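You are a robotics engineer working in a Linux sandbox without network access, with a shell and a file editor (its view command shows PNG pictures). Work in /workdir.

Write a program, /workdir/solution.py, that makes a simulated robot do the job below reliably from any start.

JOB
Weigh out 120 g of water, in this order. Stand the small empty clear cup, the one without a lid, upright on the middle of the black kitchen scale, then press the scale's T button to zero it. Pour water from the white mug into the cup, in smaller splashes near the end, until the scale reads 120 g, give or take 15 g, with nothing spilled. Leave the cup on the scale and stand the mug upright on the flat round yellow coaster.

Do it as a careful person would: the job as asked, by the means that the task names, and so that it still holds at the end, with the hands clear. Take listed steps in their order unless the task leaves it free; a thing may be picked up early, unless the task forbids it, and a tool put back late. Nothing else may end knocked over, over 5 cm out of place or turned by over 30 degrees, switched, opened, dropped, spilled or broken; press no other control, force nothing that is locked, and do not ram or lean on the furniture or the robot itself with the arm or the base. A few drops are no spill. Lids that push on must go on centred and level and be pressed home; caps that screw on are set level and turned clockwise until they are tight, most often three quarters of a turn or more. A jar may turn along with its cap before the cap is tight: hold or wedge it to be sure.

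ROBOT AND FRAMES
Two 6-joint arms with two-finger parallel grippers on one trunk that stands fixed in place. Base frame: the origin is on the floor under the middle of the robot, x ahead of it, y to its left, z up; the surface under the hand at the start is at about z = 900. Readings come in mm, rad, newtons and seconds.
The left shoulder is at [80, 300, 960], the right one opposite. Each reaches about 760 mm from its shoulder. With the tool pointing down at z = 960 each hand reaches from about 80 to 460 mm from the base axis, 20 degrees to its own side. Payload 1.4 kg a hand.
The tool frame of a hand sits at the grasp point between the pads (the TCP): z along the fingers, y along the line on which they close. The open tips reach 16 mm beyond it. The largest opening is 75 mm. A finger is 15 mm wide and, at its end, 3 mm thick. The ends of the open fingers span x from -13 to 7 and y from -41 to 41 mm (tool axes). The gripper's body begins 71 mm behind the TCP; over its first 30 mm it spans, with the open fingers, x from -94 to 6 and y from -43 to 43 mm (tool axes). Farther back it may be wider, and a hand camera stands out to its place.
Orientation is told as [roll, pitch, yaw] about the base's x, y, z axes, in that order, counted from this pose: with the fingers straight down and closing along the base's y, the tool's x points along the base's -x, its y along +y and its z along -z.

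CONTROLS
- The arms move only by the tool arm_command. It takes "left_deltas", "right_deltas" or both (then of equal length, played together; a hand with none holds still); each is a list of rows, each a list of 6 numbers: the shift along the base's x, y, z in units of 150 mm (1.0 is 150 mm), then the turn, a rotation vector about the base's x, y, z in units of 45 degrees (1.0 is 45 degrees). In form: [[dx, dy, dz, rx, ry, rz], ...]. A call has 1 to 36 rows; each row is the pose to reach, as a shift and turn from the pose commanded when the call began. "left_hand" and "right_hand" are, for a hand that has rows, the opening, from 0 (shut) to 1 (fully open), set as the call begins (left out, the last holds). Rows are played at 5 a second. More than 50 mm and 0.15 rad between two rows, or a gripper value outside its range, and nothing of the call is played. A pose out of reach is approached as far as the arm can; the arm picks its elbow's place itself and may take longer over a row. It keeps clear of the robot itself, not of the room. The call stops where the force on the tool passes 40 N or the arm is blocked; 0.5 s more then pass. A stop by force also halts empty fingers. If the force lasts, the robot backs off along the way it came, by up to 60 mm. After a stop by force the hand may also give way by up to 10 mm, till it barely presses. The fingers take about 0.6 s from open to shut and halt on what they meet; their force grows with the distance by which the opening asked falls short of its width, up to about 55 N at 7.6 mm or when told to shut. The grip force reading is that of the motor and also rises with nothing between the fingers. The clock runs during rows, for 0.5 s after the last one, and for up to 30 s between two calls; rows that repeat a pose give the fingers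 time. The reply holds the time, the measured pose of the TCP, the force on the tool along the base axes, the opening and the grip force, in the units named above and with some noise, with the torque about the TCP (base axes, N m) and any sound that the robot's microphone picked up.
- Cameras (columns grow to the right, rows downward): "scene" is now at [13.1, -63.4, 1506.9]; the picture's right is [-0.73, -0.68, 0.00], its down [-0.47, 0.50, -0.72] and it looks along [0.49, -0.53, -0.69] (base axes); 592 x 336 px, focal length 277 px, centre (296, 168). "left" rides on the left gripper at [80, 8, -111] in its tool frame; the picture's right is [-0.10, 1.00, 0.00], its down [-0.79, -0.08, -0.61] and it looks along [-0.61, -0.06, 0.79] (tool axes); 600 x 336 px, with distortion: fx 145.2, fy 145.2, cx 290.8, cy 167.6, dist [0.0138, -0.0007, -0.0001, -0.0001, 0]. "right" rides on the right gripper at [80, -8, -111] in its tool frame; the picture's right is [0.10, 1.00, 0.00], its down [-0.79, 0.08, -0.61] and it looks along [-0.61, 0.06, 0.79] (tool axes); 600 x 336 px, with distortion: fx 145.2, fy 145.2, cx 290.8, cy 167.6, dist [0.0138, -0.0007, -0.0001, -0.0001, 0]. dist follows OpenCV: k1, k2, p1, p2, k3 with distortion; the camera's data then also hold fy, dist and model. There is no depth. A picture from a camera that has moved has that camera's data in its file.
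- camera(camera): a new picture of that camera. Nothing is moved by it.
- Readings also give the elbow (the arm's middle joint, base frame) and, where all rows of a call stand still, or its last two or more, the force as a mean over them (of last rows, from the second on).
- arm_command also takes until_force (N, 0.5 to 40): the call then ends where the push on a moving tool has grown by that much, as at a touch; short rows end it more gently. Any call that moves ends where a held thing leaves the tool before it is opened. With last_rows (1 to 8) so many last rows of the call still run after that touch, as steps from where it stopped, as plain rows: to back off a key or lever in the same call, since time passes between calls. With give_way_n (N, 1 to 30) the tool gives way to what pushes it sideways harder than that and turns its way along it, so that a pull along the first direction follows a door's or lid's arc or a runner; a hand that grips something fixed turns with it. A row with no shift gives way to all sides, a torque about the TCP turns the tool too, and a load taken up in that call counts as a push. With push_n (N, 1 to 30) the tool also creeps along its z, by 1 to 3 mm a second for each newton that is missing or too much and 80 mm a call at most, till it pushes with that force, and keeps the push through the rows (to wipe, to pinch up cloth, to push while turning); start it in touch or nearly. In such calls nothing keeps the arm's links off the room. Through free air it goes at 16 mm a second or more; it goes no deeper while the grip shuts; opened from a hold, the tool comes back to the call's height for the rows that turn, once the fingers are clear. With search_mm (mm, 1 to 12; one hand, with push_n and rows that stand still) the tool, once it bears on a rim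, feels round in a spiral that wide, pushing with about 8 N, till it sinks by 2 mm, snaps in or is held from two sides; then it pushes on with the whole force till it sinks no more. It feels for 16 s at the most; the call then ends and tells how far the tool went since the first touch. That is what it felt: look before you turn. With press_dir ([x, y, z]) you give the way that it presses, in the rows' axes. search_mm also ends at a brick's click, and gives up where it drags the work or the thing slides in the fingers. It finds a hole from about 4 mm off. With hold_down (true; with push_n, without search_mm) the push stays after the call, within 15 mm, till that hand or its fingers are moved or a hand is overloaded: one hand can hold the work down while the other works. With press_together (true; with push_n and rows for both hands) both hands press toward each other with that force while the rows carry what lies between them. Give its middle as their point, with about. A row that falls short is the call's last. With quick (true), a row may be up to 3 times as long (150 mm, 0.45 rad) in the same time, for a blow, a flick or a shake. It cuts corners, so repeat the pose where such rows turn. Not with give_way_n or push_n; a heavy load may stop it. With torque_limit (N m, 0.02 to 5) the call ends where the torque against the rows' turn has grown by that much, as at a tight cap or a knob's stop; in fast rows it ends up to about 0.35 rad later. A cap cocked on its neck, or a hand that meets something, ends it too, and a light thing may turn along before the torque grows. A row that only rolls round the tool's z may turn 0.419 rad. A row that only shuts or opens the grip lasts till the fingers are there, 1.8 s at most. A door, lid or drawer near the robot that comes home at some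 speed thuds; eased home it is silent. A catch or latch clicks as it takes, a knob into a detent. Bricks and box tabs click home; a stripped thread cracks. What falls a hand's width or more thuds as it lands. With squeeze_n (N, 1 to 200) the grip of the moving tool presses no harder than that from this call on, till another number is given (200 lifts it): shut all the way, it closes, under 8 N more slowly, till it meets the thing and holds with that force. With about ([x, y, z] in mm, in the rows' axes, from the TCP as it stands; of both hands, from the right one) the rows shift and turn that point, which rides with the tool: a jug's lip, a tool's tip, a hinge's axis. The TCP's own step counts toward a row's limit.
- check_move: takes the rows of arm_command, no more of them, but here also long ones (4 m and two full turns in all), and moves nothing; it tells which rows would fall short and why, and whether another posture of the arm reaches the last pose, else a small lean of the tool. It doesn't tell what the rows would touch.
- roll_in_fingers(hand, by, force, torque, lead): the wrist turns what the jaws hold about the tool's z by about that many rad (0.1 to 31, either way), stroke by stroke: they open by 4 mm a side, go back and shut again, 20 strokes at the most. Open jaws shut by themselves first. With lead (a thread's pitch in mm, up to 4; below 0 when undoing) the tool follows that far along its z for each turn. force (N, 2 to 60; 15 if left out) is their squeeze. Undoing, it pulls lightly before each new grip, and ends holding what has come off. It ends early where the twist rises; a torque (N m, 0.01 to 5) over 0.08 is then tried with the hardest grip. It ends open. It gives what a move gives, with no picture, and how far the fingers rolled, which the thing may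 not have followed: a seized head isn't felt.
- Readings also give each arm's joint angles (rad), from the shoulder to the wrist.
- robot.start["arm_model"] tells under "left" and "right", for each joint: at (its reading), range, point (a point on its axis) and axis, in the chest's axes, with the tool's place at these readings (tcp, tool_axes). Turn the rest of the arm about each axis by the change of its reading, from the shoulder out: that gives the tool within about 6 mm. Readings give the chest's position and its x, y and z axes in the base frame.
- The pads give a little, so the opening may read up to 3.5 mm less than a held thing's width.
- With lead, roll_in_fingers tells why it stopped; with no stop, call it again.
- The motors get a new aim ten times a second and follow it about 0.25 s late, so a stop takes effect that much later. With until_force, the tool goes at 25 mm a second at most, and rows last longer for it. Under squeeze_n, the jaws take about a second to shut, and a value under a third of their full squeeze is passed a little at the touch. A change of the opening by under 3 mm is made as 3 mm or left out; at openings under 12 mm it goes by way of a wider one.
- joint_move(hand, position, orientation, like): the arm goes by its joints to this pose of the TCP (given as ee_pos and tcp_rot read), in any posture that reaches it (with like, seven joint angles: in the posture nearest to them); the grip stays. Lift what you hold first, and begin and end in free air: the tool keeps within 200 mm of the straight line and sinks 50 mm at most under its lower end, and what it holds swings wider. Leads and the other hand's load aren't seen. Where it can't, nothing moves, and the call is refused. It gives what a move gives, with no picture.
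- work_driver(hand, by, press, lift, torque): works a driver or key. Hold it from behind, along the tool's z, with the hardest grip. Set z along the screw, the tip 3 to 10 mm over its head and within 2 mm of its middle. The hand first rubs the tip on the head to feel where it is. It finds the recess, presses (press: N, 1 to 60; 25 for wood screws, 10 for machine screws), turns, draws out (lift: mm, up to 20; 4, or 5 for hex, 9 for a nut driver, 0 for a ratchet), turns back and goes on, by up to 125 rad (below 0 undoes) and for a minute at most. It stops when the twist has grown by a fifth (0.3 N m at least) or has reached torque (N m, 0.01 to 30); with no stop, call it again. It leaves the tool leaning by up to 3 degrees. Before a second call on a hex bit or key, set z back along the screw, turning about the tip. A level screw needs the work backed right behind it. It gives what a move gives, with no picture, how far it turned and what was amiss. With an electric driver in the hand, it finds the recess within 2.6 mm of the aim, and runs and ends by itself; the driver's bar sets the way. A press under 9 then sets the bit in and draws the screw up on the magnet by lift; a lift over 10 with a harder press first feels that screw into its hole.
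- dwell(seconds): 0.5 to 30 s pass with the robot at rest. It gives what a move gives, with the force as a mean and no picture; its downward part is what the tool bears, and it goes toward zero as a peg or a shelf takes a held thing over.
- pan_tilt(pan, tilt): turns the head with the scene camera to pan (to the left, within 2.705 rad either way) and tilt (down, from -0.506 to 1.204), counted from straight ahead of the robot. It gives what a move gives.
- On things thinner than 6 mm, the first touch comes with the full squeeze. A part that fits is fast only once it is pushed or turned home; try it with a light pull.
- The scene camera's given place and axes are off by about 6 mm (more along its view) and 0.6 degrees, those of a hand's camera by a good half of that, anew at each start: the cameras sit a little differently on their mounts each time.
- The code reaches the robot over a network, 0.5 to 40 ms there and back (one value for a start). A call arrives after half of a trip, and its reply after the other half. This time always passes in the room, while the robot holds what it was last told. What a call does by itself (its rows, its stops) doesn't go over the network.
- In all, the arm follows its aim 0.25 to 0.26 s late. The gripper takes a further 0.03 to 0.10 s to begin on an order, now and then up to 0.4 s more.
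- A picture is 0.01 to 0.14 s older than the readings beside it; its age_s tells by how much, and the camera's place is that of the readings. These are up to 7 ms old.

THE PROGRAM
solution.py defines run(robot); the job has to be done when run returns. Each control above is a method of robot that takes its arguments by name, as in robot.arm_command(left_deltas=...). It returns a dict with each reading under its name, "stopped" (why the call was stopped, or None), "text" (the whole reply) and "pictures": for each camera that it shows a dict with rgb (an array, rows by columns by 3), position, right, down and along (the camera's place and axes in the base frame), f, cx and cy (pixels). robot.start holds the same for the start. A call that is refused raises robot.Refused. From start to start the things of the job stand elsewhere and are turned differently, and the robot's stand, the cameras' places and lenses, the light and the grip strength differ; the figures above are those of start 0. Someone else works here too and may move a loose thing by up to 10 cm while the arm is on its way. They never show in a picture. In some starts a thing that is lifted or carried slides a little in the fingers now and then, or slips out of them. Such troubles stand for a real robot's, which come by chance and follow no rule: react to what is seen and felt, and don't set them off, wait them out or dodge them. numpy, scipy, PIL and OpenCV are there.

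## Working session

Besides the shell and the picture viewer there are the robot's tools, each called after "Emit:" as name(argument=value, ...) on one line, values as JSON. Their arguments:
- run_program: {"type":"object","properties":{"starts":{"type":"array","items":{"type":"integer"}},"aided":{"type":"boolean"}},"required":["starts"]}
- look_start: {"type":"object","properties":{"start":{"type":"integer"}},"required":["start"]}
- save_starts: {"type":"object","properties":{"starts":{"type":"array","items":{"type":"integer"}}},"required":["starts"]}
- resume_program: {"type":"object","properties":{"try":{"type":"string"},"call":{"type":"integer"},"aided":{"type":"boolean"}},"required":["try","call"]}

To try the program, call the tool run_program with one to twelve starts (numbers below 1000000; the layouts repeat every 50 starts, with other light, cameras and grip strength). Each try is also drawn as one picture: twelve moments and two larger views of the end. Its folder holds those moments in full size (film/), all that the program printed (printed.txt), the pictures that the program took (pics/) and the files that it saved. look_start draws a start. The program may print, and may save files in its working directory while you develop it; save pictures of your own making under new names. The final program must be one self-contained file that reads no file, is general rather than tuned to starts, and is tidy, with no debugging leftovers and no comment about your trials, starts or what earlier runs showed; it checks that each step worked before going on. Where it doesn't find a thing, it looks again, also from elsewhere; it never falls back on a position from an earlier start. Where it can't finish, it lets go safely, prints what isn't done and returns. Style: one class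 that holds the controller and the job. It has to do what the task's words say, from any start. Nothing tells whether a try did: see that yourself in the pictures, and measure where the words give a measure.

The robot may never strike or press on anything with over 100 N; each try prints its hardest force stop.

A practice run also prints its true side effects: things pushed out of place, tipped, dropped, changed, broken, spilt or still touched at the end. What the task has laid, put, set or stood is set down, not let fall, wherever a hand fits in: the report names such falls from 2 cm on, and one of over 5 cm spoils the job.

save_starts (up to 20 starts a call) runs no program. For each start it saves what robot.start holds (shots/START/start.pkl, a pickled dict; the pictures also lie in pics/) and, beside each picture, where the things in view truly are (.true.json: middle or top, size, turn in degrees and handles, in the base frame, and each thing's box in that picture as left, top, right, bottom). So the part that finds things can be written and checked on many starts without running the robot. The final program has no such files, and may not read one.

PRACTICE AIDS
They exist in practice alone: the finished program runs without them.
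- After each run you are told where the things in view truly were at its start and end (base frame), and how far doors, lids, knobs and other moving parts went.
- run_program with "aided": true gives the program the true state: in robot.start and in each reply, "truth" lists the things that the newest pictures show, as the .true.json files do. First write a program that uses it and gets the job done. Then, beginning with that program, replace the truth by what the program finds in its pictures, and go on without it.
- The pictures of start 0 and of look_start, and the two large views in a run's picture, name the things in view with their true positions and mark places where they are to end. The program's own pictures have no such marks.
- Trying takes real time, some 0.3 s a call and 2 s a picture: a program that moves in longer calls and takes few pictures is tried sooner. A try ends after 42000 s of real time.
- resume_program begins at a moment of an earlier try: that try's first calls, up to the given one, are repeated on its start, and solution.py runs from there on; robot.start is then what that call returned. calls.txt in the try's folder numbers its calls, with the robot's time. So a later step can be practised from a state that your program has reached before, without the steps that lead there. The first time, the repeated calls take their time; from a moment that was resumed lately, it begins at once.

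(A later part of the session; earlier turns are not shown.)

```bash
cd /workdir && cat dev/p1.py
```

```text
"""Weigh out 120 g of water: cup onto the scale, tare, pour from the mug, mug onto the coaster.

Lengths are in mm and poses are 4 x 4 matrices in the base frame. The arms read their own poses
only roughly, so one Kalman filter tracks the joint errors, the camera mounts and the things
together. It is fed by fitting the things' outlines to the pictures.
"""
from itertools import product
from types import SimpleNamespace

import cv2
import numpy as np
from scipy.spatial.transform import Rotation

TARGET, TOLERANCE = 120, 15
TABLE = 900.0
UP = np.array([0.0, 0.0, 1.0])
DOWN = np.diag([-1.0, 1.0, -1.0])
SIDE = {"left": 1, "right": -1}
OTHER = {"left": "right", "right": "left"}
inv, norm = np.linalg.inv, np.linalg.norm


# ---------------------------------------------------------------- geometry

def unit(v):
    return v / (norm(v, axis=-1, keepdims=True) + 1e-12)


def dot(a, b):
    return (a * b).sum(-1)


def vector(x, y, z):
    return np.stack(np.broadcast_arrays(x, y, z), -1).astype(float)


def turn(rotvec):
    rotvec = np.asarray(rotvec, float)
    return Rotation.from_rotvec(rotvec.reshape(-1, 3)).as_matrix().reshape(rotvec.shape + (3,))


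def frame(axes, place=(0, 0, 0)):
    pose = np.zeros(np.broadcast_shapes(axes.shape[:-2], np.shape(place)[:-1]) + (4, 4))
    pose[..., :3, :3], pose[..., :3, 3], pose[..., 3, 3] = axes, place, 1
    return pose


def shift(x=0, y=0, z=0):
    return frame(np.eye(3), vector(x, y, z))


def spin(x=0, y=0, z=0):
    """The pose turned by a rotation vector in degrees."""
    return frame(turn(np.radians(vector(x, y, z))))


def upright(place, yaw=0):
    return frame(turn(np.radians(vector(0, 0, yaw))), place)


def pitched(pitch):
    """Tool axes with the fingers raised from straight down toward x by so many degrees."""
    return spin(y=-np.asarray(pitch)) @ frame(DOWN)


def place_of(pose):
    return pose[..., :3, 3]


def bearing(v):
    return np.degrees(np.arctan2(v[..., 1], v[..., 0]))


def wrap(degrees):
    return (degrees + 180) % 360 - 180


def apply(pose, points):
    return points @ np.swapaxes(pose[..., :3, :3], -1, -2) + pose[..., None, :3, 3]


def backed(tool, back, up):
    """A tool pose drawn back level and raised."""
    return frame(tool[..., :3, :3], place_of(tool) - back * unit(tool[..., :3, 2] * [1, 1, 0]) + up * UP)


def between(a, b):
    """The shift and the rotation vector, in base axes, that lead from one pose to another."""
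    return b[:3, 3] - a[:3, 3], Rotation.from_matrix(b[:3, :3] @ a[:3, :3].T).as_rotvec()


def blend(a, b, parts):
    step, rotvec = between(a, b)
    parts = np.asarray(parts)[..., None]
    return frame(turn(parts * rotvec) @ a[:3, :3], a[:3, 3] + parts * step)


def screw(twist):
    """The motion of a small twist (rotation vector, then velocity)."""
    return frame(turn(twist[..., :3]), (turn(twist[..., :3] / 2) @ twist[..., 3:, None])[..., 0])


def adjoint(pose):
    """Carries twists from a pose's own axes to those of its parent."""
    axes = pose[:3, :3]
    return np.block([[axes, np.zeros((3, 3))], [np.cross(pose[:3, 3], axes.T).T, axes]])


def combinations(*choices):
    """One array for each list of choices, together running through all combinations."""
    return [grid.ravel() for grid in np.meshgrid(*choices, indexing="ij")]


def ring(radius, z, count=48):
    angle = np.arange(count) * 2 * np.pi / count
    return vector(radius * np.cos(angle), radius * np.sin(angle), z)


def box(xs, ys, zs):
    return np.array(list(product(xs, ys, zs)), float)


def resample(points, step):
    length = np.r_[0, np.cumsum(norm(np.diff(points, axis=0), axis=1))]
    marks = np.arange(step / 2, length[-1], step)
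    return np.stack([np.interp(marks, length, column) for column in points.T], -1)


def plate(half_x, half_y, corner, z):
    """The edge of a rectangle with round corners."""
    arc = apply(spin(z=3.75), ring(corner, z))
    edge = arc + np.sign(arc) * [half_x - corner, half_y - corner, 0]
    return resample(np.vstack([edge, edge[:1]]), min(corner, 5))


# ---------------------------------------------------------------- the things
# Each has its origin under its middle. The scale's display and the mug's handle lie toward -x.

CUP_RADIUS, CUP_HEIGHT = 35.0, 85.0
MUG_RADIUS, MUG_BORE, MUG_HEIGHT, MUG_DEPTH = 41.0, 38.0, 110.0, 105.0
HANDLE = np.array([-73.5, 0.0, 63.0])
COASTER_RADIUS, COASTER_HEIGHT = 56.0, 4.0
PAN = np.array([18.0, 0.0, 18.0])
BUTTON = np.array([-86.0, -55.0, 21.0])
DISPLAY, DISPLAY_HALF = np.array([-86.4, 0.0, 18.0]), (12.4, 30.9)


def part(cue, *points, tube=0.0, above=-1.0):
    """A convex body, or a tube along a curve, whose edges above some height stand out in the named cue."""
    return SimpleNamespace(cue=cue, points=np.vstack(points), tube=tube, above=above)


HANDLE_CURVE = resample(vector([-44, -60, -69, -73.5, -73.5, -69, -60, -44], 0,
                               [93, 93, 88, 78, 46, 36, 31, 31]), 5)
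SHAPES = {
    "scale": [part("dark", plate(110, 85, 21, 18), plate(110, 85, 21, 0), above=17.5),
              part("light", plate(*DISPLAY_HALF, 1, 0) + DISPLAY)],
    "coaster": [part("yellow", ring(COASTER_RADIUS, 0), ring(COASTER_RADIUS, COASTER_HEIGHT))],
    "mug": [part("white", ring(MUG_RADIUS, 2), ring(MUG_RADIUS, MUG_HEIGHT)),
            part("ridge", ring(MUG_RADIUS - 1.5, MUG_HEIGHT, 30), tube=1.5),
            part("white", HANDLE_CURVE, tube=5.5)],
    "cup": [part("clear", ring(27.5, 0), ring(CUP_RADIUS, CUP_HEIGHT))],
}


def distance_to(name, pose, points):
    """How far points lie outside a thing."""
    x, y, z = np.moveaxis(apply(inv(pose), points), -1, 0)
    if name == "scale":
        return norm(np.maximum(vector(abs(x) - 110, abs(y) - 85, z - BUTTON[2]), 0), axis=-1)
    radius, height = {"cup": (CUP_RADIUS, CUP_HEIGHT), "mug": (MUG_RADIUS, MUG_HEIGHT),
                      "coaster": (COASTER_RADIUS, COASTER_HEIGHT)}[name]
    body = np.hypot(np.maximum(np.hypot(x, y) - radius, 0), np.maximum(abs(z - height / 2) - height / 2, 0))
    if name == "mug":
        return np.minimum(body, norm(np.maximum(vector(abs(x + 60) - 20, abs(y) - 6, abs(z - 62) - 37), 0), axis=-1))
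    return body


# ---------------------------------------------------------------- the arms

UPPER_ARM, FOREARM, WRIST_LINK = 264.0, 252.2, 74.0
WRIST = np.array([-44.0, 0.0, -166.3])


def shoulder(hand):
    return np.array([60.0, 300.0 * SIDE[hand], 960.0])


def posture(hand, tool):
    """The joints' places and axes for tool poses, and the strain: 0 at ease, 1 at a limit of the arm."""
    along, wrist = tool[..., :3, 2], apply(tool, WRIST[None])[..., 0, :]
    out = unit((wrist - shoulder(hand)) * [1, 1, 0])
    across = np.cross(UP, out)
    link = unit(along - dot(along, across)[..., None] * across)
    root, bend = shoulder(hand) + 20 * out, wrist - WRIST_LINK * link
    span = norm(bend - root, axis=-1)
    spread = np.arccos(np.clip((UPPER_ARM ** 2 + span ** 2 - FOREARM ** 2) / (2 * UPPER_ARM * span), -1, 1))
    lean = np.arctan2(dot(bend - root, out), (bend - root)[..., 2]) - spread
    elbow = root + UPPER_ARM * (np.sin(lean)[..., None] * out + np.cos(lean)[..., None] * UP)
    forearm, swivel = unit(bend - elbow), np.cross(across, link)
    flex = np.arctan2(dot(np.cross(forearm, link), across), dot(forearm, link)) - 0.24
    sway = np.arcsin(np.clip(dot(along, across), -1, 1))
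    roll = np.arctan2(dot(np.cross(swivel, tool[..., :3, 0]), along), dot(swivel, tool[..., :3, 0]))
    strain = np.max([(span - 465) / 49, (230 - span) / 100, (abs(lean - 0.26) - 1.45) / 0.3,
                     (abs(flex) - 1.2) / 0.3, (abs(sway) - 0.85) / 0.45, (abs(roll) - 1.7) / 0.3,
                     (130 - dot(wrist - shoulder(hand), out)) / 90, 0 * span], axis=0)
    return SimpleNamespace(strain=strain, places=[shoulder(hand), root, elbow, bend, wrist, wrist],
                           axes=[UP, across, across, across, swivel, along])


def joint_twists(hand, tool):
    arm = posture(hand, tool)
    return np.hstack([arm.axes, np.cross(arm.places, arm.axes)])


def finger(gap, side):
    return np.array([(6, 0, 15), (-6, 0, 15), (6, 4, 13), (-6, 4, 13), (6, 20, -48), (6, 0, -60),
                     (-94, 0, -66), (-94, 20, -66), (6, 22, -72)]) * [1, side, 1] + [0, side * gap / 2, 0]


def finger_backs(gap):
    """The outer edges of the fingers as a hand's own camera sees them."""
    back = np.array([(5, 1.5, 14.5), (5, 3, 12), (5, 17, -40), (5, 8, -40), (-2.7, 0, 11.4)]) + [0, gap / 2, 0]
    return [part("black", back * [1, side, 1], above=-38) for side in (1, -1)]


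def hand_bodies(gap):
    """Convex bodies, in tool axes, that make up a gripper."""
    return [finger(gap, 1), finger(gap, -1), box((-94, 6), (-45, 45), (-71, -101)),
            np.vstack([ring(33, z, 12) for z in (-101, -130, -160, -195)]) + [WRIST[0], 0, 0]]


def arm_balls(hand, tool, gap):
    """Centres and radii of balls that stand for an arm. The first four are the fingers."""
    half = gap / 2
    balls = np.array([(-2, half, 7, 9), (-2, -half, 7, 9), (-20, half + 4, -30, 22), (-20, -half - 4, -30, 22),
                      (-16, 30, -80, 26), (-16, -30, -80, 26), (-72, 30, -80, 26), (-72, -30, -80, 26),
                      (-44, 0, -125, 38), (30, 0, -125, 18), (84, 8 * SIDE[hand], -117, 21), (*WRIST, 48)])
    _, root, elbow, bend, _, _ = posture(hand, tool).places
    limb = np.stack([bend, (2 * bend + elbow) / 3, (bend + 2 * elbow) / 3, elbow, (elbow + root) / 2], -2)
    return np.concatenate([apply(tool, balls[:, :3]), limb], -2), np.r_[balls[:, 3], [52] * 5]


# ---------------------------------------------------------------- pictures

FIT_NOISE = np.diag([0.006] * 3 + [0.9] * 3) ** 2


def make_view(picture):
    """A picture with its lens and its cues, each scaled so that a clear edge is a step of about 1."""
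    red, green, blue = picture["rgb"].astype(np.float32).transpose(2, 0, 1)
    grey = (red + green + blue) / 3
    cues = {"dark": (0.6 * blue - red) / 40, "black": -red / 30, "light": grey / 50, "ridge": blue / 14,
            "yellow": (np.minimum(red, green) - 0.55 * np.maximum(red, green) - 0.45 * blue) / 20,
            "white": (np.minimum(red, blue) - 0.3 * np.maximum(red, green)) / 20,
            "clear": -abs(np.log(blue + 40) - 1.8 * np.log(red + 40) + 4.15) / 0.085}
    axes = Rotation.from_matrix(np.array([picture[k] for k in ("right", "down", "along")]).T).as_matrix()
    return SimpleNamespace(cues=cues, blurred={}, grey=grey, colours=(red, green, blue),
                           told=frame(axes, picture["position"]),
                           focal=np.array([picture["f"], picture.get("fy", picture["f"])]),
                           centre=np.array([picture["cx"], picture["cy"]]) - 0.5,
                           distortion=picture.get("dist", (0, 0))[:2])


def project(view, points):
    local = (points - view.pose[:3, 3]) @ view.pose[:3, :3]
    flat = local[..., :2] / np.maximum(local[..., 2:], 1e-3)
    square = np.minimum(dot(flat, flat), 9)[..., None]
    flat = flat * (1 + square * (view.distortion[0] + square * view.distortion[1]))
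    return np.clip(flat * view.focal + view.centre, -9999, 9999)


def sample(image, pixels):
    """Values between the pixels; NaN outside the picture."""
    grid = pixels.reshape(-1, pixels.shape[-2], 2).astype(np.float32)
    return cv2.remap(image, grid, None, cv2.INTER_LINEAR, borderValue=np.nan).reshape(pixels.shape[:-1])


def silhouette(view, points):
    """Indices of the points that bound a convex body in a picture."""
    ahead = np.flatnonzero((points - view.pose[:3, 3]) @ view.pose[:3, 2] > 8)
    if len(ahead) < 3:
        return ahead[:0]
    return ahead[cv2.convexHull(project(view, points[ahead]).astype(np.float32), returnPoints=False)[:, 0]]


def depth_map(view, bodies):
    """For each pixel, how far off the nearest of these convex bodies is."""
    depth = np.full(view.grey.shape, 9999, np.float32)
    ranges = [norm(body.mean(0) - place_of(view.pose)) for body in bodies]
    for index in np.argsort(ranges)[::-1]:
        edge = bodies[index][silhouette(view, bodies[index])]
        if len(edge):
            cv2.fillConvexPoly(depth, np.int32(project(view, edge).round()), float(ranges[index]))
    return cv2.erode(depth, np.ones((5, 5), np.uint8), borderValue=0)


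def in_sight(view, points):
    return sample(view.depth, project(view, points)) > norm(points - place_of(view.pose), axis=-1)


def meets_mug(points, ways):
    """Whether rays from points run into the mug's body, all in its axes."""
    rays = points[..., None, :] + np.arange(3, 130, 3)[:, None] * unit(ways)[..., None, :]
    return ((norm(rays[..., :2], axis=-1) < MUG_RADIUS) & (abs(2 * rays[..., 2] - MUG_HEIGHT) < MUG_HEIGHT)).any(-1)


def outline(view, pose, shape):
    """The visible edges of a shape: for each part, points in the shape's axes and their normals in the picture."""
    eye, edges = place_of(inv(pose) @ view.pose), []
    for piece in shape:
        if piece.tube:
            out = unit(np.cross(np.gradient(piece.points, axis=0), piece.points - eye)) * piece.tube
            core = np.vstack([piece.points] * 2)
            points = core + np.vstack([out, -out])
            normals = unit(project(view, apply(pose, points)) - project(view, apply(pose, core)))
            free = ~meets_mug(core, eye - core)
        else:
            corners = piece.points[silhouette(view, apply(pose, piece.points))]
            fine = resample(np.vstack([corners, corners[:1]]), 1.0) if len(corners) else corners
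            picks = np.flatnonzero(fine[:, 2] > piece.above)[::int(np.clip(len(fine) // 50, 3, 7))]
            if len(picks) < 5:
                continue
            way = unit(np.gradient(project(view, apply(pose, fine)), axis=0))[picks]
            points, normals = fine[picks], way[:, ::-1] * [1, -1]
            free = np.ones(len(points), bool)
        seen = free & in_sight(view, apply(pose, points))
        if seen.any():
            edges.append(SimpleNamespace(part=piece, points=points[seen], normals=normals[seen], share=seen.mean()))
    return edges


def support(view, poses, edges, reach):
    """For each pose, how well the picture bears the edges out, from 1 down; reach is the blur in pixels."""
    steps = []
    for edge in edges:
        key = (edge.part.cue, reach)
        if key not in view.blurred:
            view.blurred[key] = cv2.GaussianBlur(view.cues[edge.part.cue], (0, 0), 0.5 * reach)
        pixels = project(view, apply(poses, edge.points))
        inner, outer = (sample(view.blurred[key], pixels + way * reach * edge.normals) for way in (-1, 1))
        steps.append(np.nan_to_num(inner - outer))
    steps = np.concatenate(steps, -1)
    return np.maximum(steps / np.hypot(steps, 0.8), -0.3).mean(-1)


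def edge_offsets(view, pose, edge, reach):
    """How far along its normal each point's edge lies in the picture, and how strong it is."""
    marks = np.arange(-reach - 1.5, reach + 1.6, 0.5)
    pixels = project(view, apply(pose, edge.points))[:, None] + marks[:, None] * edge.normals[:, None]
    along = (edge.normals[:, ::-1] * [1, -1])[:, None]
    profile = np.mean([sample(view.cues[edge.part.cue], pixels + k * along) for k in (-1, 0, 1)], 0)
    steps, marks = np.nan_to_num(profile[:, :-4] - profile[:, 4:]), marks[2:-2]
    if edge.part.cue == "white":
        steps = np.maximum(steps, -0.6 * steps)
    best = 1 + np.argmax((steps * (1 - 0.3 * (marks / reach) ** 2))[:, 1:-1], 1)
    before, peak, after = (steps[np.arange(len(best)), best + k] for k in (-1, 0, 1))
    return marks[best] + 0.25 * np.clip((after - before) / np.maximum(2 * peak - before - after, 1e-3), -2, 2), peak


def edge_motion(view, pose, edges, modes):
    """How many pixels each point moves along its normal for each column of twists."""
    points, normals = np.vstack([e.points for e in edges]), np.vstack([e.normals for e in edges])
    moved = project(view, apply(pose @ screw(0.01 * modes.T), points)) - project(view, apply(pose, points))
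    return 100 * dot(moved, normals).T


def fit_outline(view, pose, shape, doubt, random):
    """Fit a shape to a picture, given the covariance of its twist; None if too little of it shows.

    Gives the twist, the information that the picture holds on it, and the share of the outline that was met.
    """
    edges = outline(view, pose, shape)
    if not edges or edges[0].part is not shape[0] or edges[0].share < 0.2:
        return None
    modes = np.linalg.cholesky(doubt + FIT_NOISE)
    best, cloud = np.zeros(6), 1.3 * np.eye(6)
    motion = edge_motion(view, pose, edges, modes)
    for count in (1500, 500, 400, 300, 300, 300, 300):
        spread = np.median(norm(motion @ cloud, axis=1))
        if spread < 0.9:
            break
        trials = np.vstack([best, best + random.standard_normal((count, 6)) @ cloud.T])
        reach = int(np.clip(round(spread / 2.5), 1, 5))
        merit = 60 * support(view, pose @ screw(trials @ modes.T), edges, reach) - 0.5 * dot(trials, trials)
        elite = trials[np.argsort(-merit)[:20]]
        best = elite[0]
        cloud = np.linalg.cholesky(0.6 * (elite - best).T @ (elite - best) / 20 + 0.03 * cloud @ cloud.T)
        edges = outline(view, pose @ screw(modes @ best), shape) or edges
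    for reach in (3.5, 2.5, 2.0):
        now = pose @ screw(modes @ best)
        edges = outline(view, now, shape)
        if not edges or edges[0].part is not shape[0]:
            return None
        offsets, strength = np.hstack([edge_offsets(view, now, edge, reach) for edge in edges])
        motion, step = edge_motion(view, now, edges, modes), np.zeros(6)
        slack = np.hypot(0.6, 0.6 * view.focal[0] / norm(
            apply(now, np.vstack([e.points for e in edges])) - place_of(view.pose), axis=1))
        for _ in range(4):
            miss = (offsets - motion @ step) / slack
            weights = np.clip(strength - 0.25, 0, 0.75) / (1 + (2 * miss / reach) ** 2) ** 2 / (4 * slack ** 2)
            gain = motion.T * weights @ motion
            step = np.linalg.solve(gain + np.eye(6), motion.T @ (weights * offsets) - best)
        best = best + step
    met = (strength > 0.45) & (abs(miss) < 1.5)
    return SimpleNamespace(twist=modes @ best, information=inv(modes).T @ gain @ inv(modes), surprise=best @ best,
                           met=met[:len(edges[0].points)].mean(), share=edges[0].share, edges=edges, hits=met)


def search_table(view, shape, middle, extent, yaws):
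    """Likely upright poses of a shape around a place, the best first."""
    pixel = norm(middle - place_of(view.pose)) / view.focal[0]
    reach = int(np.clip(round(5 / pixel), 2, 5))
    near = np.arange(-40, 40, 8 if len(yaws) > 1 else 5)
    offsets = vector(*combinations(near, near), 0)
    tiles = np.arange(-(extent // 80), extent // 80 + 1) * 80
    found = []
    for x, y, yaw in product(tiles, tiles, yaws):
        centre = middle + [x, y, 0]
        if min(norm(centre - shoulder(hand)) for hand in SIDE) > 880:
            continue
        edges = outline(view, upright(centre, yaw), shape)
        if edges and edges[0].share > 0.3:
            poses = upright(centre + offsets, yaw)
            merit = support(view, poses, edges, reach) * min(1, 0.4 + edges[0].share)
            found.append((merit.max(), poses[merit.argmax()]))
    return sorted(found, key=lambda entry: -entry[0])


# The display's characters as strokes, x to the right and y up, in hundredths of the type size.
GLYPHS = {
    "0": [(28, 64, 17, 60, 12, 50, 11, 34, 12, 19, 17, 9, 28, 4, 38, 9, 43, 19, 45, 34, 43, 50, 38, 60, 28, 64)],
    "1": [(10, 53, 28, 64, 30, 64, 30, 5), (11, 5, 48, 5)],
    "2": [(11, 53, 17, 61, 28, 64, 39, 61, 44, 50, 40, 39, 17, 19, 9, 5, 47, 5)],
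    "3": [(11, 54, 17, 62, 28, 64, 39, 61, 43, 51, 38, 40, 24, 35, 39, 31, 45, 20, 40, 8, 28, 4, 16, 7, 10, 16)],
    "4": [(39, 5, 39, 64, 34, 64, 7, 22, 7, 19, 50, 19)],
    "5": [(44, 64, 14, 64, 12, 35, 29, 41, 41, 36, 46, 23, 41, 9, 28, 4, 16, 7, 10, 15)],
    "6": [(43, 57, 38, 62, 29, 64, 17, 59, 11, 44, 11, 26, 16, 10, 28, 4, 40, 9, 45, 22, 41, 35, 30, 39, 20, 36, 12, 28)],
    "7": [(9, 63, 45, 63, 45, 59, 30, 34, 24, 18, 22, 5)],
    "8": [(28, 36, 16, 41, 12, 51, 17, 61, 28, 65, 39, 61, 44, 51, 40, 41, 28, 36, 15, 31, 10, 20, 15, 8, 28, 4,
           41, 8, 46, 20, 41, 31, 28, 36)],
    "9": [(12, 12, 17, 7, 26, 4, 38, 9, 44, 25, 44, 43, 39, 59, 27, 64, 15, 60, 10, 47, 14, 34, 25, 29, 35, 32, 43, 41)],
    "g": [(47, 48, 47, 2, 42, -12, 31, -16, 20, -14, 14, -8),
          (46, 36, 38, 46, 27, 48, 16, 43, 11, 27, 15, 11, 26, 6, 38, 9, 46, 18)],
    "-": [(9, 26, 24, 26)],
    " ": [],
}
ADVANCE = {" ": 27.8, "-": 33.3, "g": 61.1}
READINGS = np.arange(-40, 300)


def draw_reading(grams):
    """The ink of the display for a weight, at 2 pixels a mm."""
    strokes, pen = [], 0
    for character in f"{grams} g":
        strokes += [np.reshape(stroke, (-1, 2)) + [pen, 0] for stroke in GLYPHS[character]]
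        pen += ADVANCE.get(character, 55.6)
    size = min(1.76, 450 / pen)
    ink = np.zeros((200, 496), np.float32)
    cv2.polylines(ink, [np.int32((stroke - [pen / 2 - 1, 24]) * [size, -size] + [248, 100]) for stroke in strokes],
                  False, 1, round(11 * size))
    return cv2.resize(ink, (124, 50), interpolation=cv2.INTER_AREA)


def read_display(view, scale, inks):
    """The weight shown and how sure that is: its match to the picture, and its lead over any far other weight."""
    across, down = np.meshgrid((np.arange(124) - 61.5) / 2, (np.arange(50) - 24.5) / 2)
    points = apply(scale, vector(-down, -across, 0) + DISPLAY)
    if not in_sight(view, points)[4:-4, 4:-4].all():
        return None
    face = np.nan_to_num(sample(view.grey, project(view, points)))
    paper = cv2.GaussianBlur(cv2.dilate(face, np.ones((31, 15), np.uint8)), (0, 0), 6)
    dark = 1 - face / np.maximum(paper, 1)
    match = np.array([cv2.matchTemplate(dark[2:-2, 2:-2], ink[4:-4, 5:-5], cv2.TM_CCOEFF_NORMED).max() for ink in inks])
    grams = READINGS[match.argmax()]
    return SimpleNamespace(grams=int(grams), match=match.max(), lead=match.max() - match[abs(READINGS - grams) > 9].max())


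def edge_colours(view, pose, edge):
    """The median colours just inside and just outside the lower part of an outline."""
    low = edge.points[:, 2] <= np.median(edge.points[:, 2]) + 1
    pixels = project(view, apply(pose, edge.points[low]))
    return [np.array([np.median(np.nan_to_num(sample(colour, pixels + way * edge.normals[low]))) + 1
                      for colour in view.colours]) for way in (-3.5, 4.5)]


def handle_evidence(view, mug, yaws):
    """How strongly a picture shows the handle, as a white ridge, for each of these yaws of the mug."""
    cue, eye = view.cues["white"], place_of(view.pose)
    core = apply(upright(place_of(mug), yaws), HANDLE_CURVE)
    out = 11 * unit(np.cross(np.gradient(core, axis=1), core - eye))
    middle, one, other = (sample(cue, project(view, core + k * out)) for k in (0, 1, -1))
    white = np.median(np.nan_to_num(sample(cue, project(view, apply(mug, ring(25, 60))))))
    behind, before = (meets_mug(core - place_of(mug), way * (eye - core)) for way in (1, -1))
    ridge = middle - (one + other) / 2
    votes = np.where(before, np.tanh(ridge / 2 - 0.2), np.tanh(np.minimum(ridge / 2 - 0.2, middle - 0.4 * white)))
    return np.nansum(votes * (in_sight(view, core) & ~behind), 1)


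def water_line(view, mug):
    """How far under the rim the dark line of the water lies on the mug's far wall; None if it does not show."""
    eye, drops, darkness = place_of(inv(mug) @ view.pose), np.arange(14, 75, 0.5), []
    for drop in drops:
        line = ring(MUG_BORE, MUG_HEIGHT - drop, 120)
        at_rim = line + (eye - line) * drop / (eye[2] - line[0, 2])
        line = apply(mug, line[norm(at_rim[:, :2], axis=1) < MUG_BORE - 7])
        if len(line) < 8 or not in_sight(view, line).all():
            break
        under, on, over = (sample(view.grey, project(view, line + k * UP)).mean() for k in (-5, 0, 5))
        darkness.append(0.4 * under + 0.6 * over - on)
    return drops[np.argmax(darkness)] if darkness and max(darkness) > 4 else None


# ---------------------------------------------------------------- water

def water_under(tilt, head=0.0):
    """The grams of water in the tilted mug when it stands so many mm over the lip."""
    across = (np.arange(100) + 0.5) / 50 * MUG_BORE
    slope = np.radians(np.asarray(tilt, float))[..., None]
    depth = MUG_DEPTH + np.asarray(head)[..., None] / np.cos(slope) - across * np.tan(slope)
    return np.maximum(depth, 0) @ np.sqrt(across * (2 * MUG_BORE - across)) * MUG_BORE / 25000


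def brim_tilt(grams):
    """The tilt at which so much water reaches the lip."""
    tilts = np.arange(88.0, 0, -0.5)
    return np.interp(grams, water_under(tilts), tilts)


def pouring(cup, heading, side, tilt, back=0.0, room=5.0):
    """The mug tilted sideways, its lip so far back from the cup's middle and its wall so far off the rim."""
    slope = np.radians(np.maximum(tilt, 40))
    height = CUP_HEIGHT + CUP_RADIUS / np.tan(slope) + room / np.sin(slope)
    return (upright(cup, heading) @ shift(0, -side * back, height) @ spin(x=-side * np.asarray(tilt))
            @ shift(0, -side * MUG_RADIUS, -MUG_HEIGHT))
```

```bash
cd /workdir && cat dev/p2.py
```

```text
# ---------------------------------------------------------------- the job

STATES = ("scene", "left", "right", "left joints", "right joints", *SHAPES)
BLOCK = {name: slice(6 * i, 6 * i + 6) for i, name in enumerate(STATES)}
JOINT_ERROR = np.radians([1.0, 1.0, 1.3, 2.2, 1.6, 3.5])
JOINT_DRIFT = np.radians([0.15, 0.25, 0.3, 0.4, 0.3, 0.4])
JOINT_SAG = np.radians([0.1, 0.5, 0.6, 1.0, 0.4, 0.5])
YAWS = np.arange(0, 360, 3.0)
OPEN = 75.0
CARRY_HEIGHT = 34.0
WEIR = 0.63  # grams a second that run over the lip for each square mm of head


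class WaterWeigher:
    def __init__(self, robot):
        self.robot, self.reading = robot, robot.start
        self.random = np.random.default_rng(0)
        self.doubt = np.zeros((6 * len(STATES),) * 2)
        self.mount = {camera: np.eye(4) for camera in ("scene", *SIDE)}
        self.joint_error = {hand: np.zeros(6) for hand in SIDE}
        self.things, self.holder, self.picked_at, self.views = {}, {}, {}, {}
        self.goal = {hand: self.read(hand) for hand in SIDE}
        self.facing = np.degrees(self.reading["head pan, tilt"][0])
        self.inks = [cv2.GaussianBlur(draw_reading(grams), (0, 0), 2.0) for grams in READINGS]
        self.in_mug = self.bench_colour = None
        self.loosen("scene", [0.009, 0.009, 0.009, 4, 4, 7])
        for hand in SIDE:
            self.loosen(hand, [0.005, 0.005, 0.005, 2.5, 2.5, 4])
            self.loosen(hand + " joints", JOINT_ERROR)

    # ------------------------------------------------------------ the filter

    def read(self, hand):
        """The tool's pose as the motors tell it."""
        axes = Rotation.from_euler("xyz", self.reading[hand + "_tcp_rot"]).as_matrix() @ DOWN
        return frame(axes, self.reading[hand + "_ee_pos"])

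    def gap(self, hand):
        return self.reading[hand + "_finger_gap"]

    def correction(self, hand, read):
        """The motion from where a tool is read to where it is."""
        return np.linalg.multi_dot(list(screw(joint_twists(hand, read) * self.joint_error[hand][:, None])))

    def tool(self, hand):
        return self.correction(hand, self.read(hand)) @ self.read(hand)

    def as_read(self, hand, tool):
        read = tool
        for _ in range(3):
            read = inv(self.correction(hand, read)) @ tool
        return read

    def pose(self, name):
        return self.tool(self.holder[name]) @ self.things[name] if name in self.holder else self.things[name]

    def loosen(self, name, deviations):
        """Add doubt to a part of the state; for a held thing it is told in the tool's axes."""
        carry = adjoint(inv(self.things[name])) if name in self.holder else np.eye(6)
        self.doubt[BLOCK[name], BLOCK[name]] += carry * np.square(deviations) @ carry.T

    def reset(self, name, pose, deviations, hand=None):
        """Start afresh on a thing, which stands free or rides with a hand."""
        self.holder.pop(name, None)
        self.things[name] = inv(self.tool(hand)) @ pose if hand else pose
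        if hand:
            self.holder[name] = hand
        self.doubt[BLOCK[name]] = self.doubt[:, BLOCK[name]] = 0
        self.loosen(name, deviations)

    def twists(self, name, pose):
        """How each entry of the state moves a camera or a thing."""
        twists = np.zeros((6, len(self.doubt)))
        twists[:, BLOCK[name]] = adjoint(pose)
        hand = name if name in SIDE else self.holder.get(name)
        if hand:
            twists[:, BLOCK[hand + " joints"]] = joint_twists(hand, self.read(hand)).T
        return twists

    def learn(self, link, fit):
        """Take in a fitted twist, which depends on the state through link."""
        cross = self.doubt @ link.T
        expected = link @ cross + FIT_NOISE
        change = cross @ np.linalg.solve(expected, fit.twist)
        self.doubt -= cross @ fit.information @ inv(np.eye(6) + expected @ fit.information) @ cross.T
        self.doubt = (self.doubt + self.doubt.T) / 2
        for poses in (self.mount, self.things):
            for name in poses:
                poses[name] = poses[name] @ screw(change[BLOCK[name]])
        for hand in SIDE:
            self.joint_error[hand] += change[BLOCK[hand + " joints"]]

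    # ------------------------------------------------------------ seeing

    def snap(self, camera):
        view = self.views[camera] = make_view(self.robot.camera(camera=camera)["pictures"][camera])
        view.camera = camera
        for name in self.things:
            if name not in self.holder:
                self.loosen(name, [0, 0, 0.02 if name == "mug" else 0.002, 0.5, 0.5, 0])
        return view

    def prepare(self, view, name):
        """Give a view its best known pose, and mask what may hide the named thing."""
        view.pose = view.told @ self.mount[view.camera]
        if view.camera in SIDE:
            view.pose = self.correction(view.camera, self.read(view.camera)) @ view.pose
        bodies = []
        for hand in SIDE:
            tool = self.tool(hand)
            bodies += [apply(tool, body) for body in hand_bodies(self.gap(hand))]
            if view.camera != hand:
                disc = ring(1, 0, 10) @ view.pose[:3, :3].T
                joints, stalk = posture(hand, tool).places[1:5], apply(tool, box((0, 85), (0,), (-120,)))
                bodies += [np.vstack([a + 48 * disc, b + 48 * disc]) for a, b in zip(joints, joints[1:])]
                bodies.append(np.vstack([end + 18 * disc for end in stalk]))
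        if name != "mug" and "mug" in self.things:
            bodies.append(apply(self.pose("mug"), SHAPES["mug"][0].points))
        view.depth = depth_map(view, bodies)
        return view

    def track(self, view, name):
        """Whether a thing is where it is expected, learning from it if so; None if it is hidden."""
        self.prepare(view, name)
        pose = self.pose(name)
        link = adjoint(inv(pose)) @ (self.twists(name, pose) - self.twists(view.camera, view.pose))
        fit = fit_outline(view, pose, SHAPES[name], link @ self.doubt @ link.T, self.random)
        if fit and fit.met > (0.4 if name == "cup" else 0.5) and fit.surprise < 25:
            self.learn(link, fit)
            return True
        return False if fit and fit.share > 0.5 else None

    def look(self, *cameras):
        """For each thing: True if a camera sees it where expected, else False if one should have, else None."""
        seen = dict.fromkeys(SHAPES)
        for view in [self.snap(camera) for camera in cameras]:
            if view.camera in SIDE and self.gap(view.camera) > 25 and view.camera not in self.holder.values():
                self.fit_fingers(view)
            for name in SHAPES:
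                result = self.track(view, name)
                if result is not None:
                    seen[name] = seen[name] or result
        return seen

    def fit_fingers(self, view):
        """Learn how a hand's camera sits on its mount from the outline of its fingers."""
        hand = self.prepare(view, None).camera
        view.depth = depth_map(view, [])
        link = np.zeros((6, len(self.doubt)))
        link[:, BLOCK[hand]] = -adjoint(inv(self.tool(hand)) @ view.pose)
        fit = fit_outline(view, self.tool(hand), finger_backs(self.gap(hand)), link @ self.doubt @ link.T, self.random)
        if fit and fit.hits.mean() > 0.35:
            self.learn(link, fit)

    def find(self, view, name):
        """Search the whole table for a thing."""
        self.prepare(view, name)
        shape = SHAPES[name][:2]
        yaws = self.facing + np.arange(-40, 41, 10) if name == "scale" else [0]
        for merit, pose in search_table(view, shape, np.array([200, 0, TABLE]), 1100, yaws)[:30]:
            if name != "scale" and not -150 < (inv(self.pose("scale")) @ pose)[0, 3] < 240:
                continue
            fit = fit_outline(view, pose, shape, np.diag([1e-4, 1e-4, 0.01, 25, 25, 4]), self.random)
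            if merit < 0.55 or not fit or len(fit.edges) < len(shape) or min(fit.share, fit.hits.mean()) < 0.6:
                continue
            inside, outside = edge_colours(view, pose @ screw(fit.twist), fit.edges[0])
            if name == "scale":
                self.bench_colour = unit(outside)
            red, _, blue = inside / outside
            if name == "cup" and not (norm(unit(outside) - self.bench_colour) < 0.08
                                      and 0.55 < red < 1 and 1.12 < blue / red < 2.2):
                continue
            self.reset(name, pose, [0, 0, 0.1, 6, 6, 0])
            if name == "mug":
                self.find_handle(view)
            return self.track(view, name)
        return False

    def find_handle(self, *views):
        mug = self.pose("mug")
        evidence = sum(handle_evidence(self.prepare(view, "mug"), mug, YAWS) for view in views)
        change = wrap(YAWS[evidence.argmax()] - bearing(mug[:3, 0]))
        if abs(change) > 14:
            self.reset("mug", mug @ spin(z=change), [0, 0, 0.08, 5, 5, 0])

    def survey(self, *needed):
        """Check on all things with the head and search for those that have moved, from several views if need be."""
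        missing = set(needed)
        for swing, tilt in ((0, 0.9), (0, 0.8), (25, 0.85), (-25, 0.85), (60, 0.85), (-60, 0.85)):
            self.face(self.facing + swing, tilt)
            view = self.snap("scene")
            for name in SHAPES:
                seen = name in self.things and self.track(view, name)
                lost = seen is False or (seen is None and name in missing)
                if lost and name not in self.holder and (name == "scale" or "scale" in self.things):
                    seen = self.find(view, name)
                if seen:
                    missing.discard(name)
            if not missing:
                return self.face(self.facing, 0.9)
            for hand in SIDE:
                if hand not in self.holder.values():
                    self.park(hand)
        raise RuntimeError("cannot find the " + ", ".join(sorted(missing)))

    def face(self, pan, tilt):
        if norm(np.subtract(self.reading["head pan, tilt"], (np.radians(pan), tilt))) > 0.02:
            self.reading = self.robot.pan_tilt(pan=float(np.radians(pan)), tilt=tilt)
            self.loosen("scene", [0.006, 0.006, 0.006, 3, 3, 3])

    def shown(self, camera):
        """What the display shows to a camera, or None."""
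        view = self.prepare(self.snap(camera), "scale")
        scale = self.pose("scale")
        fit = fit_outline(view, scale, SHAPES["scale"][1:], np.diag([3e-4] * 3 + [4] * 3), self.random)
        result = read_display(view, scale @ screw(fit.twist), self.inks) if fit else None
        return result.grams if result and result.match > 0.8 else None

    def weigh(self, camera):
        """The weight once the display is steady, or None."""
        last = self.shown(camera)
        for _ in range(6):
            self.wait(0.6)
            grams = self.shown(camera)
            if grams is not None and last is not None and abs(grams - last) <= 1:
                return grams
            last = grams
        return None

    # ------------------------------------------------------------ moving

    def wait(self, seconds):
        self.reading = self.robot.dwell(seconds=seconds)

    def play(self, hand, reads, **options):
        """Play tool poses, given as they should read, a row each. False if the arm did not follow."""
        for first in range(0, len(reads), 36):
            chunk, before = reads[first:first + 36], self.read(hand)
            rows = [np.hstack(between(self.goal[hand], read)) / np.repeat([150, np.pi / 4], 3) for read in chunk]
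            self.reading = self.robot.arm_command(**{hand + "_deltas": np.array(rows).tolist()}, **options)
            self.goal[hand] = chunk[-1]
            step, rotvec = between(before, self.read(hand))
            self.loosen(hand + " joints", JOINT_DRIFT * np.sqrt(min(4, norm(step) / 100 + norm(rotvec) * 2)))
            step, rotvec = between(self.read(hand), chunk[-1])
            if self.reading["stopped"] or norm(step) > 45 or norm(rotvec) > 0.25:
                self.goal[hand] = self.read(hand)
                return False
        return True

    def move(self, hand, *poses, pace=1.0, **options):
        """Take the tool through poses, easing in and out."""
        reads = [self.goal[hand]] + [self.as_read(hand, pose) for pose in poses]
        legs = [between(a, b) for a, b in zip(reads, reads[1:])]
        marks = np.cumsum([0] + [max(norm(step) / 28, norm(rotvec) / 0.09, 1e-6) for step, rotvec in legs])
        count = int(np.ceil(marks[-1] / pace)) + 1
        eased = (1 - np.cos(np.pi * np.r_[1:count + 1, count] / count)) / 2
        at = np.interp(eased * marks[-1], marks, np.arange(len(marks))).clip(0, len(legs) - 1e-9)
        return self.play(hand, [blend(reads[int(t)], reads[int(t) + 1], t % 1) for t in at], **options)

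    def settle(self, hand, pose, within=1.5):
        """Work off what the soft joints leave between the tool and a pose."""
        for attempt in range(5):
            step, rotvec = between(self.tool(hand), pose)
            if max(norm(step), 100 * norm(rotvec)) < within:
                break
            self.goal[hand] = blend(self.read(hand), self.as_read(hand, pose), 0.2 if attempt else 0)
            if not self.move(hand, pose, pace=0.4):
                break
        return norm(place_of(self.tool(hand) - pose)) < within + 5

    def grip(self, hand, gap, squeeze=200, rows=2):
        self.play(hand, [self.goal[hand]] * rows, squeeze_n=squeeze, **{hand + "_hand": gap / OPEN})

    def balls(self, hand, tools, gap):
        """The balls of an arm, followed by those of what it holds."""
        centres, radii = arm_balls(hand, tools, gap)
        for name in (name for name in self.holder if self.holder[name] == hand):
            centres = np.concatenate([centres, apply(tools @ self.things[name], vector(0, 0, [42, 75]))], -2)
            radii = np.r_[radii, 42, 42]
        return centres, radii

    def trouble(self, hand, tools, gap=OPEN, touching=None, carrying=None, other=None):
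        """How awkward tool poses are for reach and room; up to about 1 is fine, from 4 on they will not do.

        The fingers may be touching one thing, and one that is carried is out of the way. The other arm stands
        still, or goes through the given tool poses.
        """
        centres, radii = (arm_balls if carrying else self.balls)(hand, tools, gap)
        room = centres[..., 2] - TABLE - radii
        if "scale" in self.things:
            behind = apply(inv(self.pose("scale")), centres)[..., 0] - 125
            room = np.minimum(room, np.maximum(room - 70, -behind - radii))
        for name in self.things:
            if name not in self.holder and name != carrying:
                apart = distance_to(name, self.things[name], centres) - radii
                apart[..., :4] += 99 * (name == touching)
                room = np.minimum(room, apart)
        others, sizes = self.balls(OTHER[hand], self.tool(OTHER[hand])[None] if other is None else other,
                                   self.gap(OTHER[hand]))
        for centre, size in zip(others.reshape(-1, 3), np.tile(sizes, len(others))):
            room = np.minimum(room, norm(centres - centre, axis=-1) - radii - size - 20)
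        strain = posture(hand, tools).strain
        return 2 * strain ** 2 + 30 * np.maximum(strain - 0.9, 0) + (np.maximum(14 - room.min(-1), 0) / 7) ** 2

    def travel(self, hand, goal, pace=1.0, within=4.0, **options):
        """Swing the tool round the shoulder to a pose, by as small a detour up or inward as keeps it clear."""
        ends, stands = [self.tool(hand), goal], []
        for end in ends:
            stands.append(upright(shoulder(hand), bearing(apply(end, WRIST[None])[0] - shoulder(hand))))
        parts = np.linspace(0, 1, 25)
        lift, draw, delay = (column[:, None] for column in combinations(
            (0, 30, 70, 120, 180), (0, 50, 110, 180), (0, 0.2)))
        ahead = np.clip((parts - delay) / (1 - 2 * delay), 0, 1)
        bump = np.minimum(1, 4 * np.minimum(parts, 1 - parts))
        paths = (blend(*stands, ahead) @ shift(-draw * bump, 0, lift * bump)
                 @ blend(inv(stands[0]) @ ends[0], inv(stands[1]) @ ends[1], ahead))
        cost = self.trouble(hand, paths, self.gap(hand)).sum(1) + ((lift + draw) / 60 + delay)[:, 0]
        return self.move(hand, *paths[cost.argmin(), 1:], pace=pace, **options) and self.settle(hand, goal, within)

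    def park(self, hand):
        """Take an arm out of the head's view and the other arm's way."""
        heading = SIDE[hand] * max(35, SIDE[hand] * self.facing + 60)
        goal = upright(shoulder(hand), heading) @ shift(235, 0, 110) @ pitched(30)
        if norm(place_of(self.tool(hand) - goal)) > 50:
            self.travel(hand, goal, within=30)

    def get_ready(self):
        """Raise and park the arms, and find everything."""
        for hand in SIDE:
            start = self.tool(hand)
            back = upright(0 * UP, self.facing)[:3, 0] * (-35 if start[2, 3] < TABLE + 40 else 0)
            self.move(hand, shift(*back) @ start, shift(*back[:2], max(0, TABLE + 150 - start[2, 3])) @ start,
                      **{hand + "_hand": 1.0})
            self.park(hand)
            self.fit_fingers(self.snap(hand))
        self.survey("scale")
        self.facing = bearing(self.pose("scale")[:3, 0])
        self.survey(*SHAPES)
```

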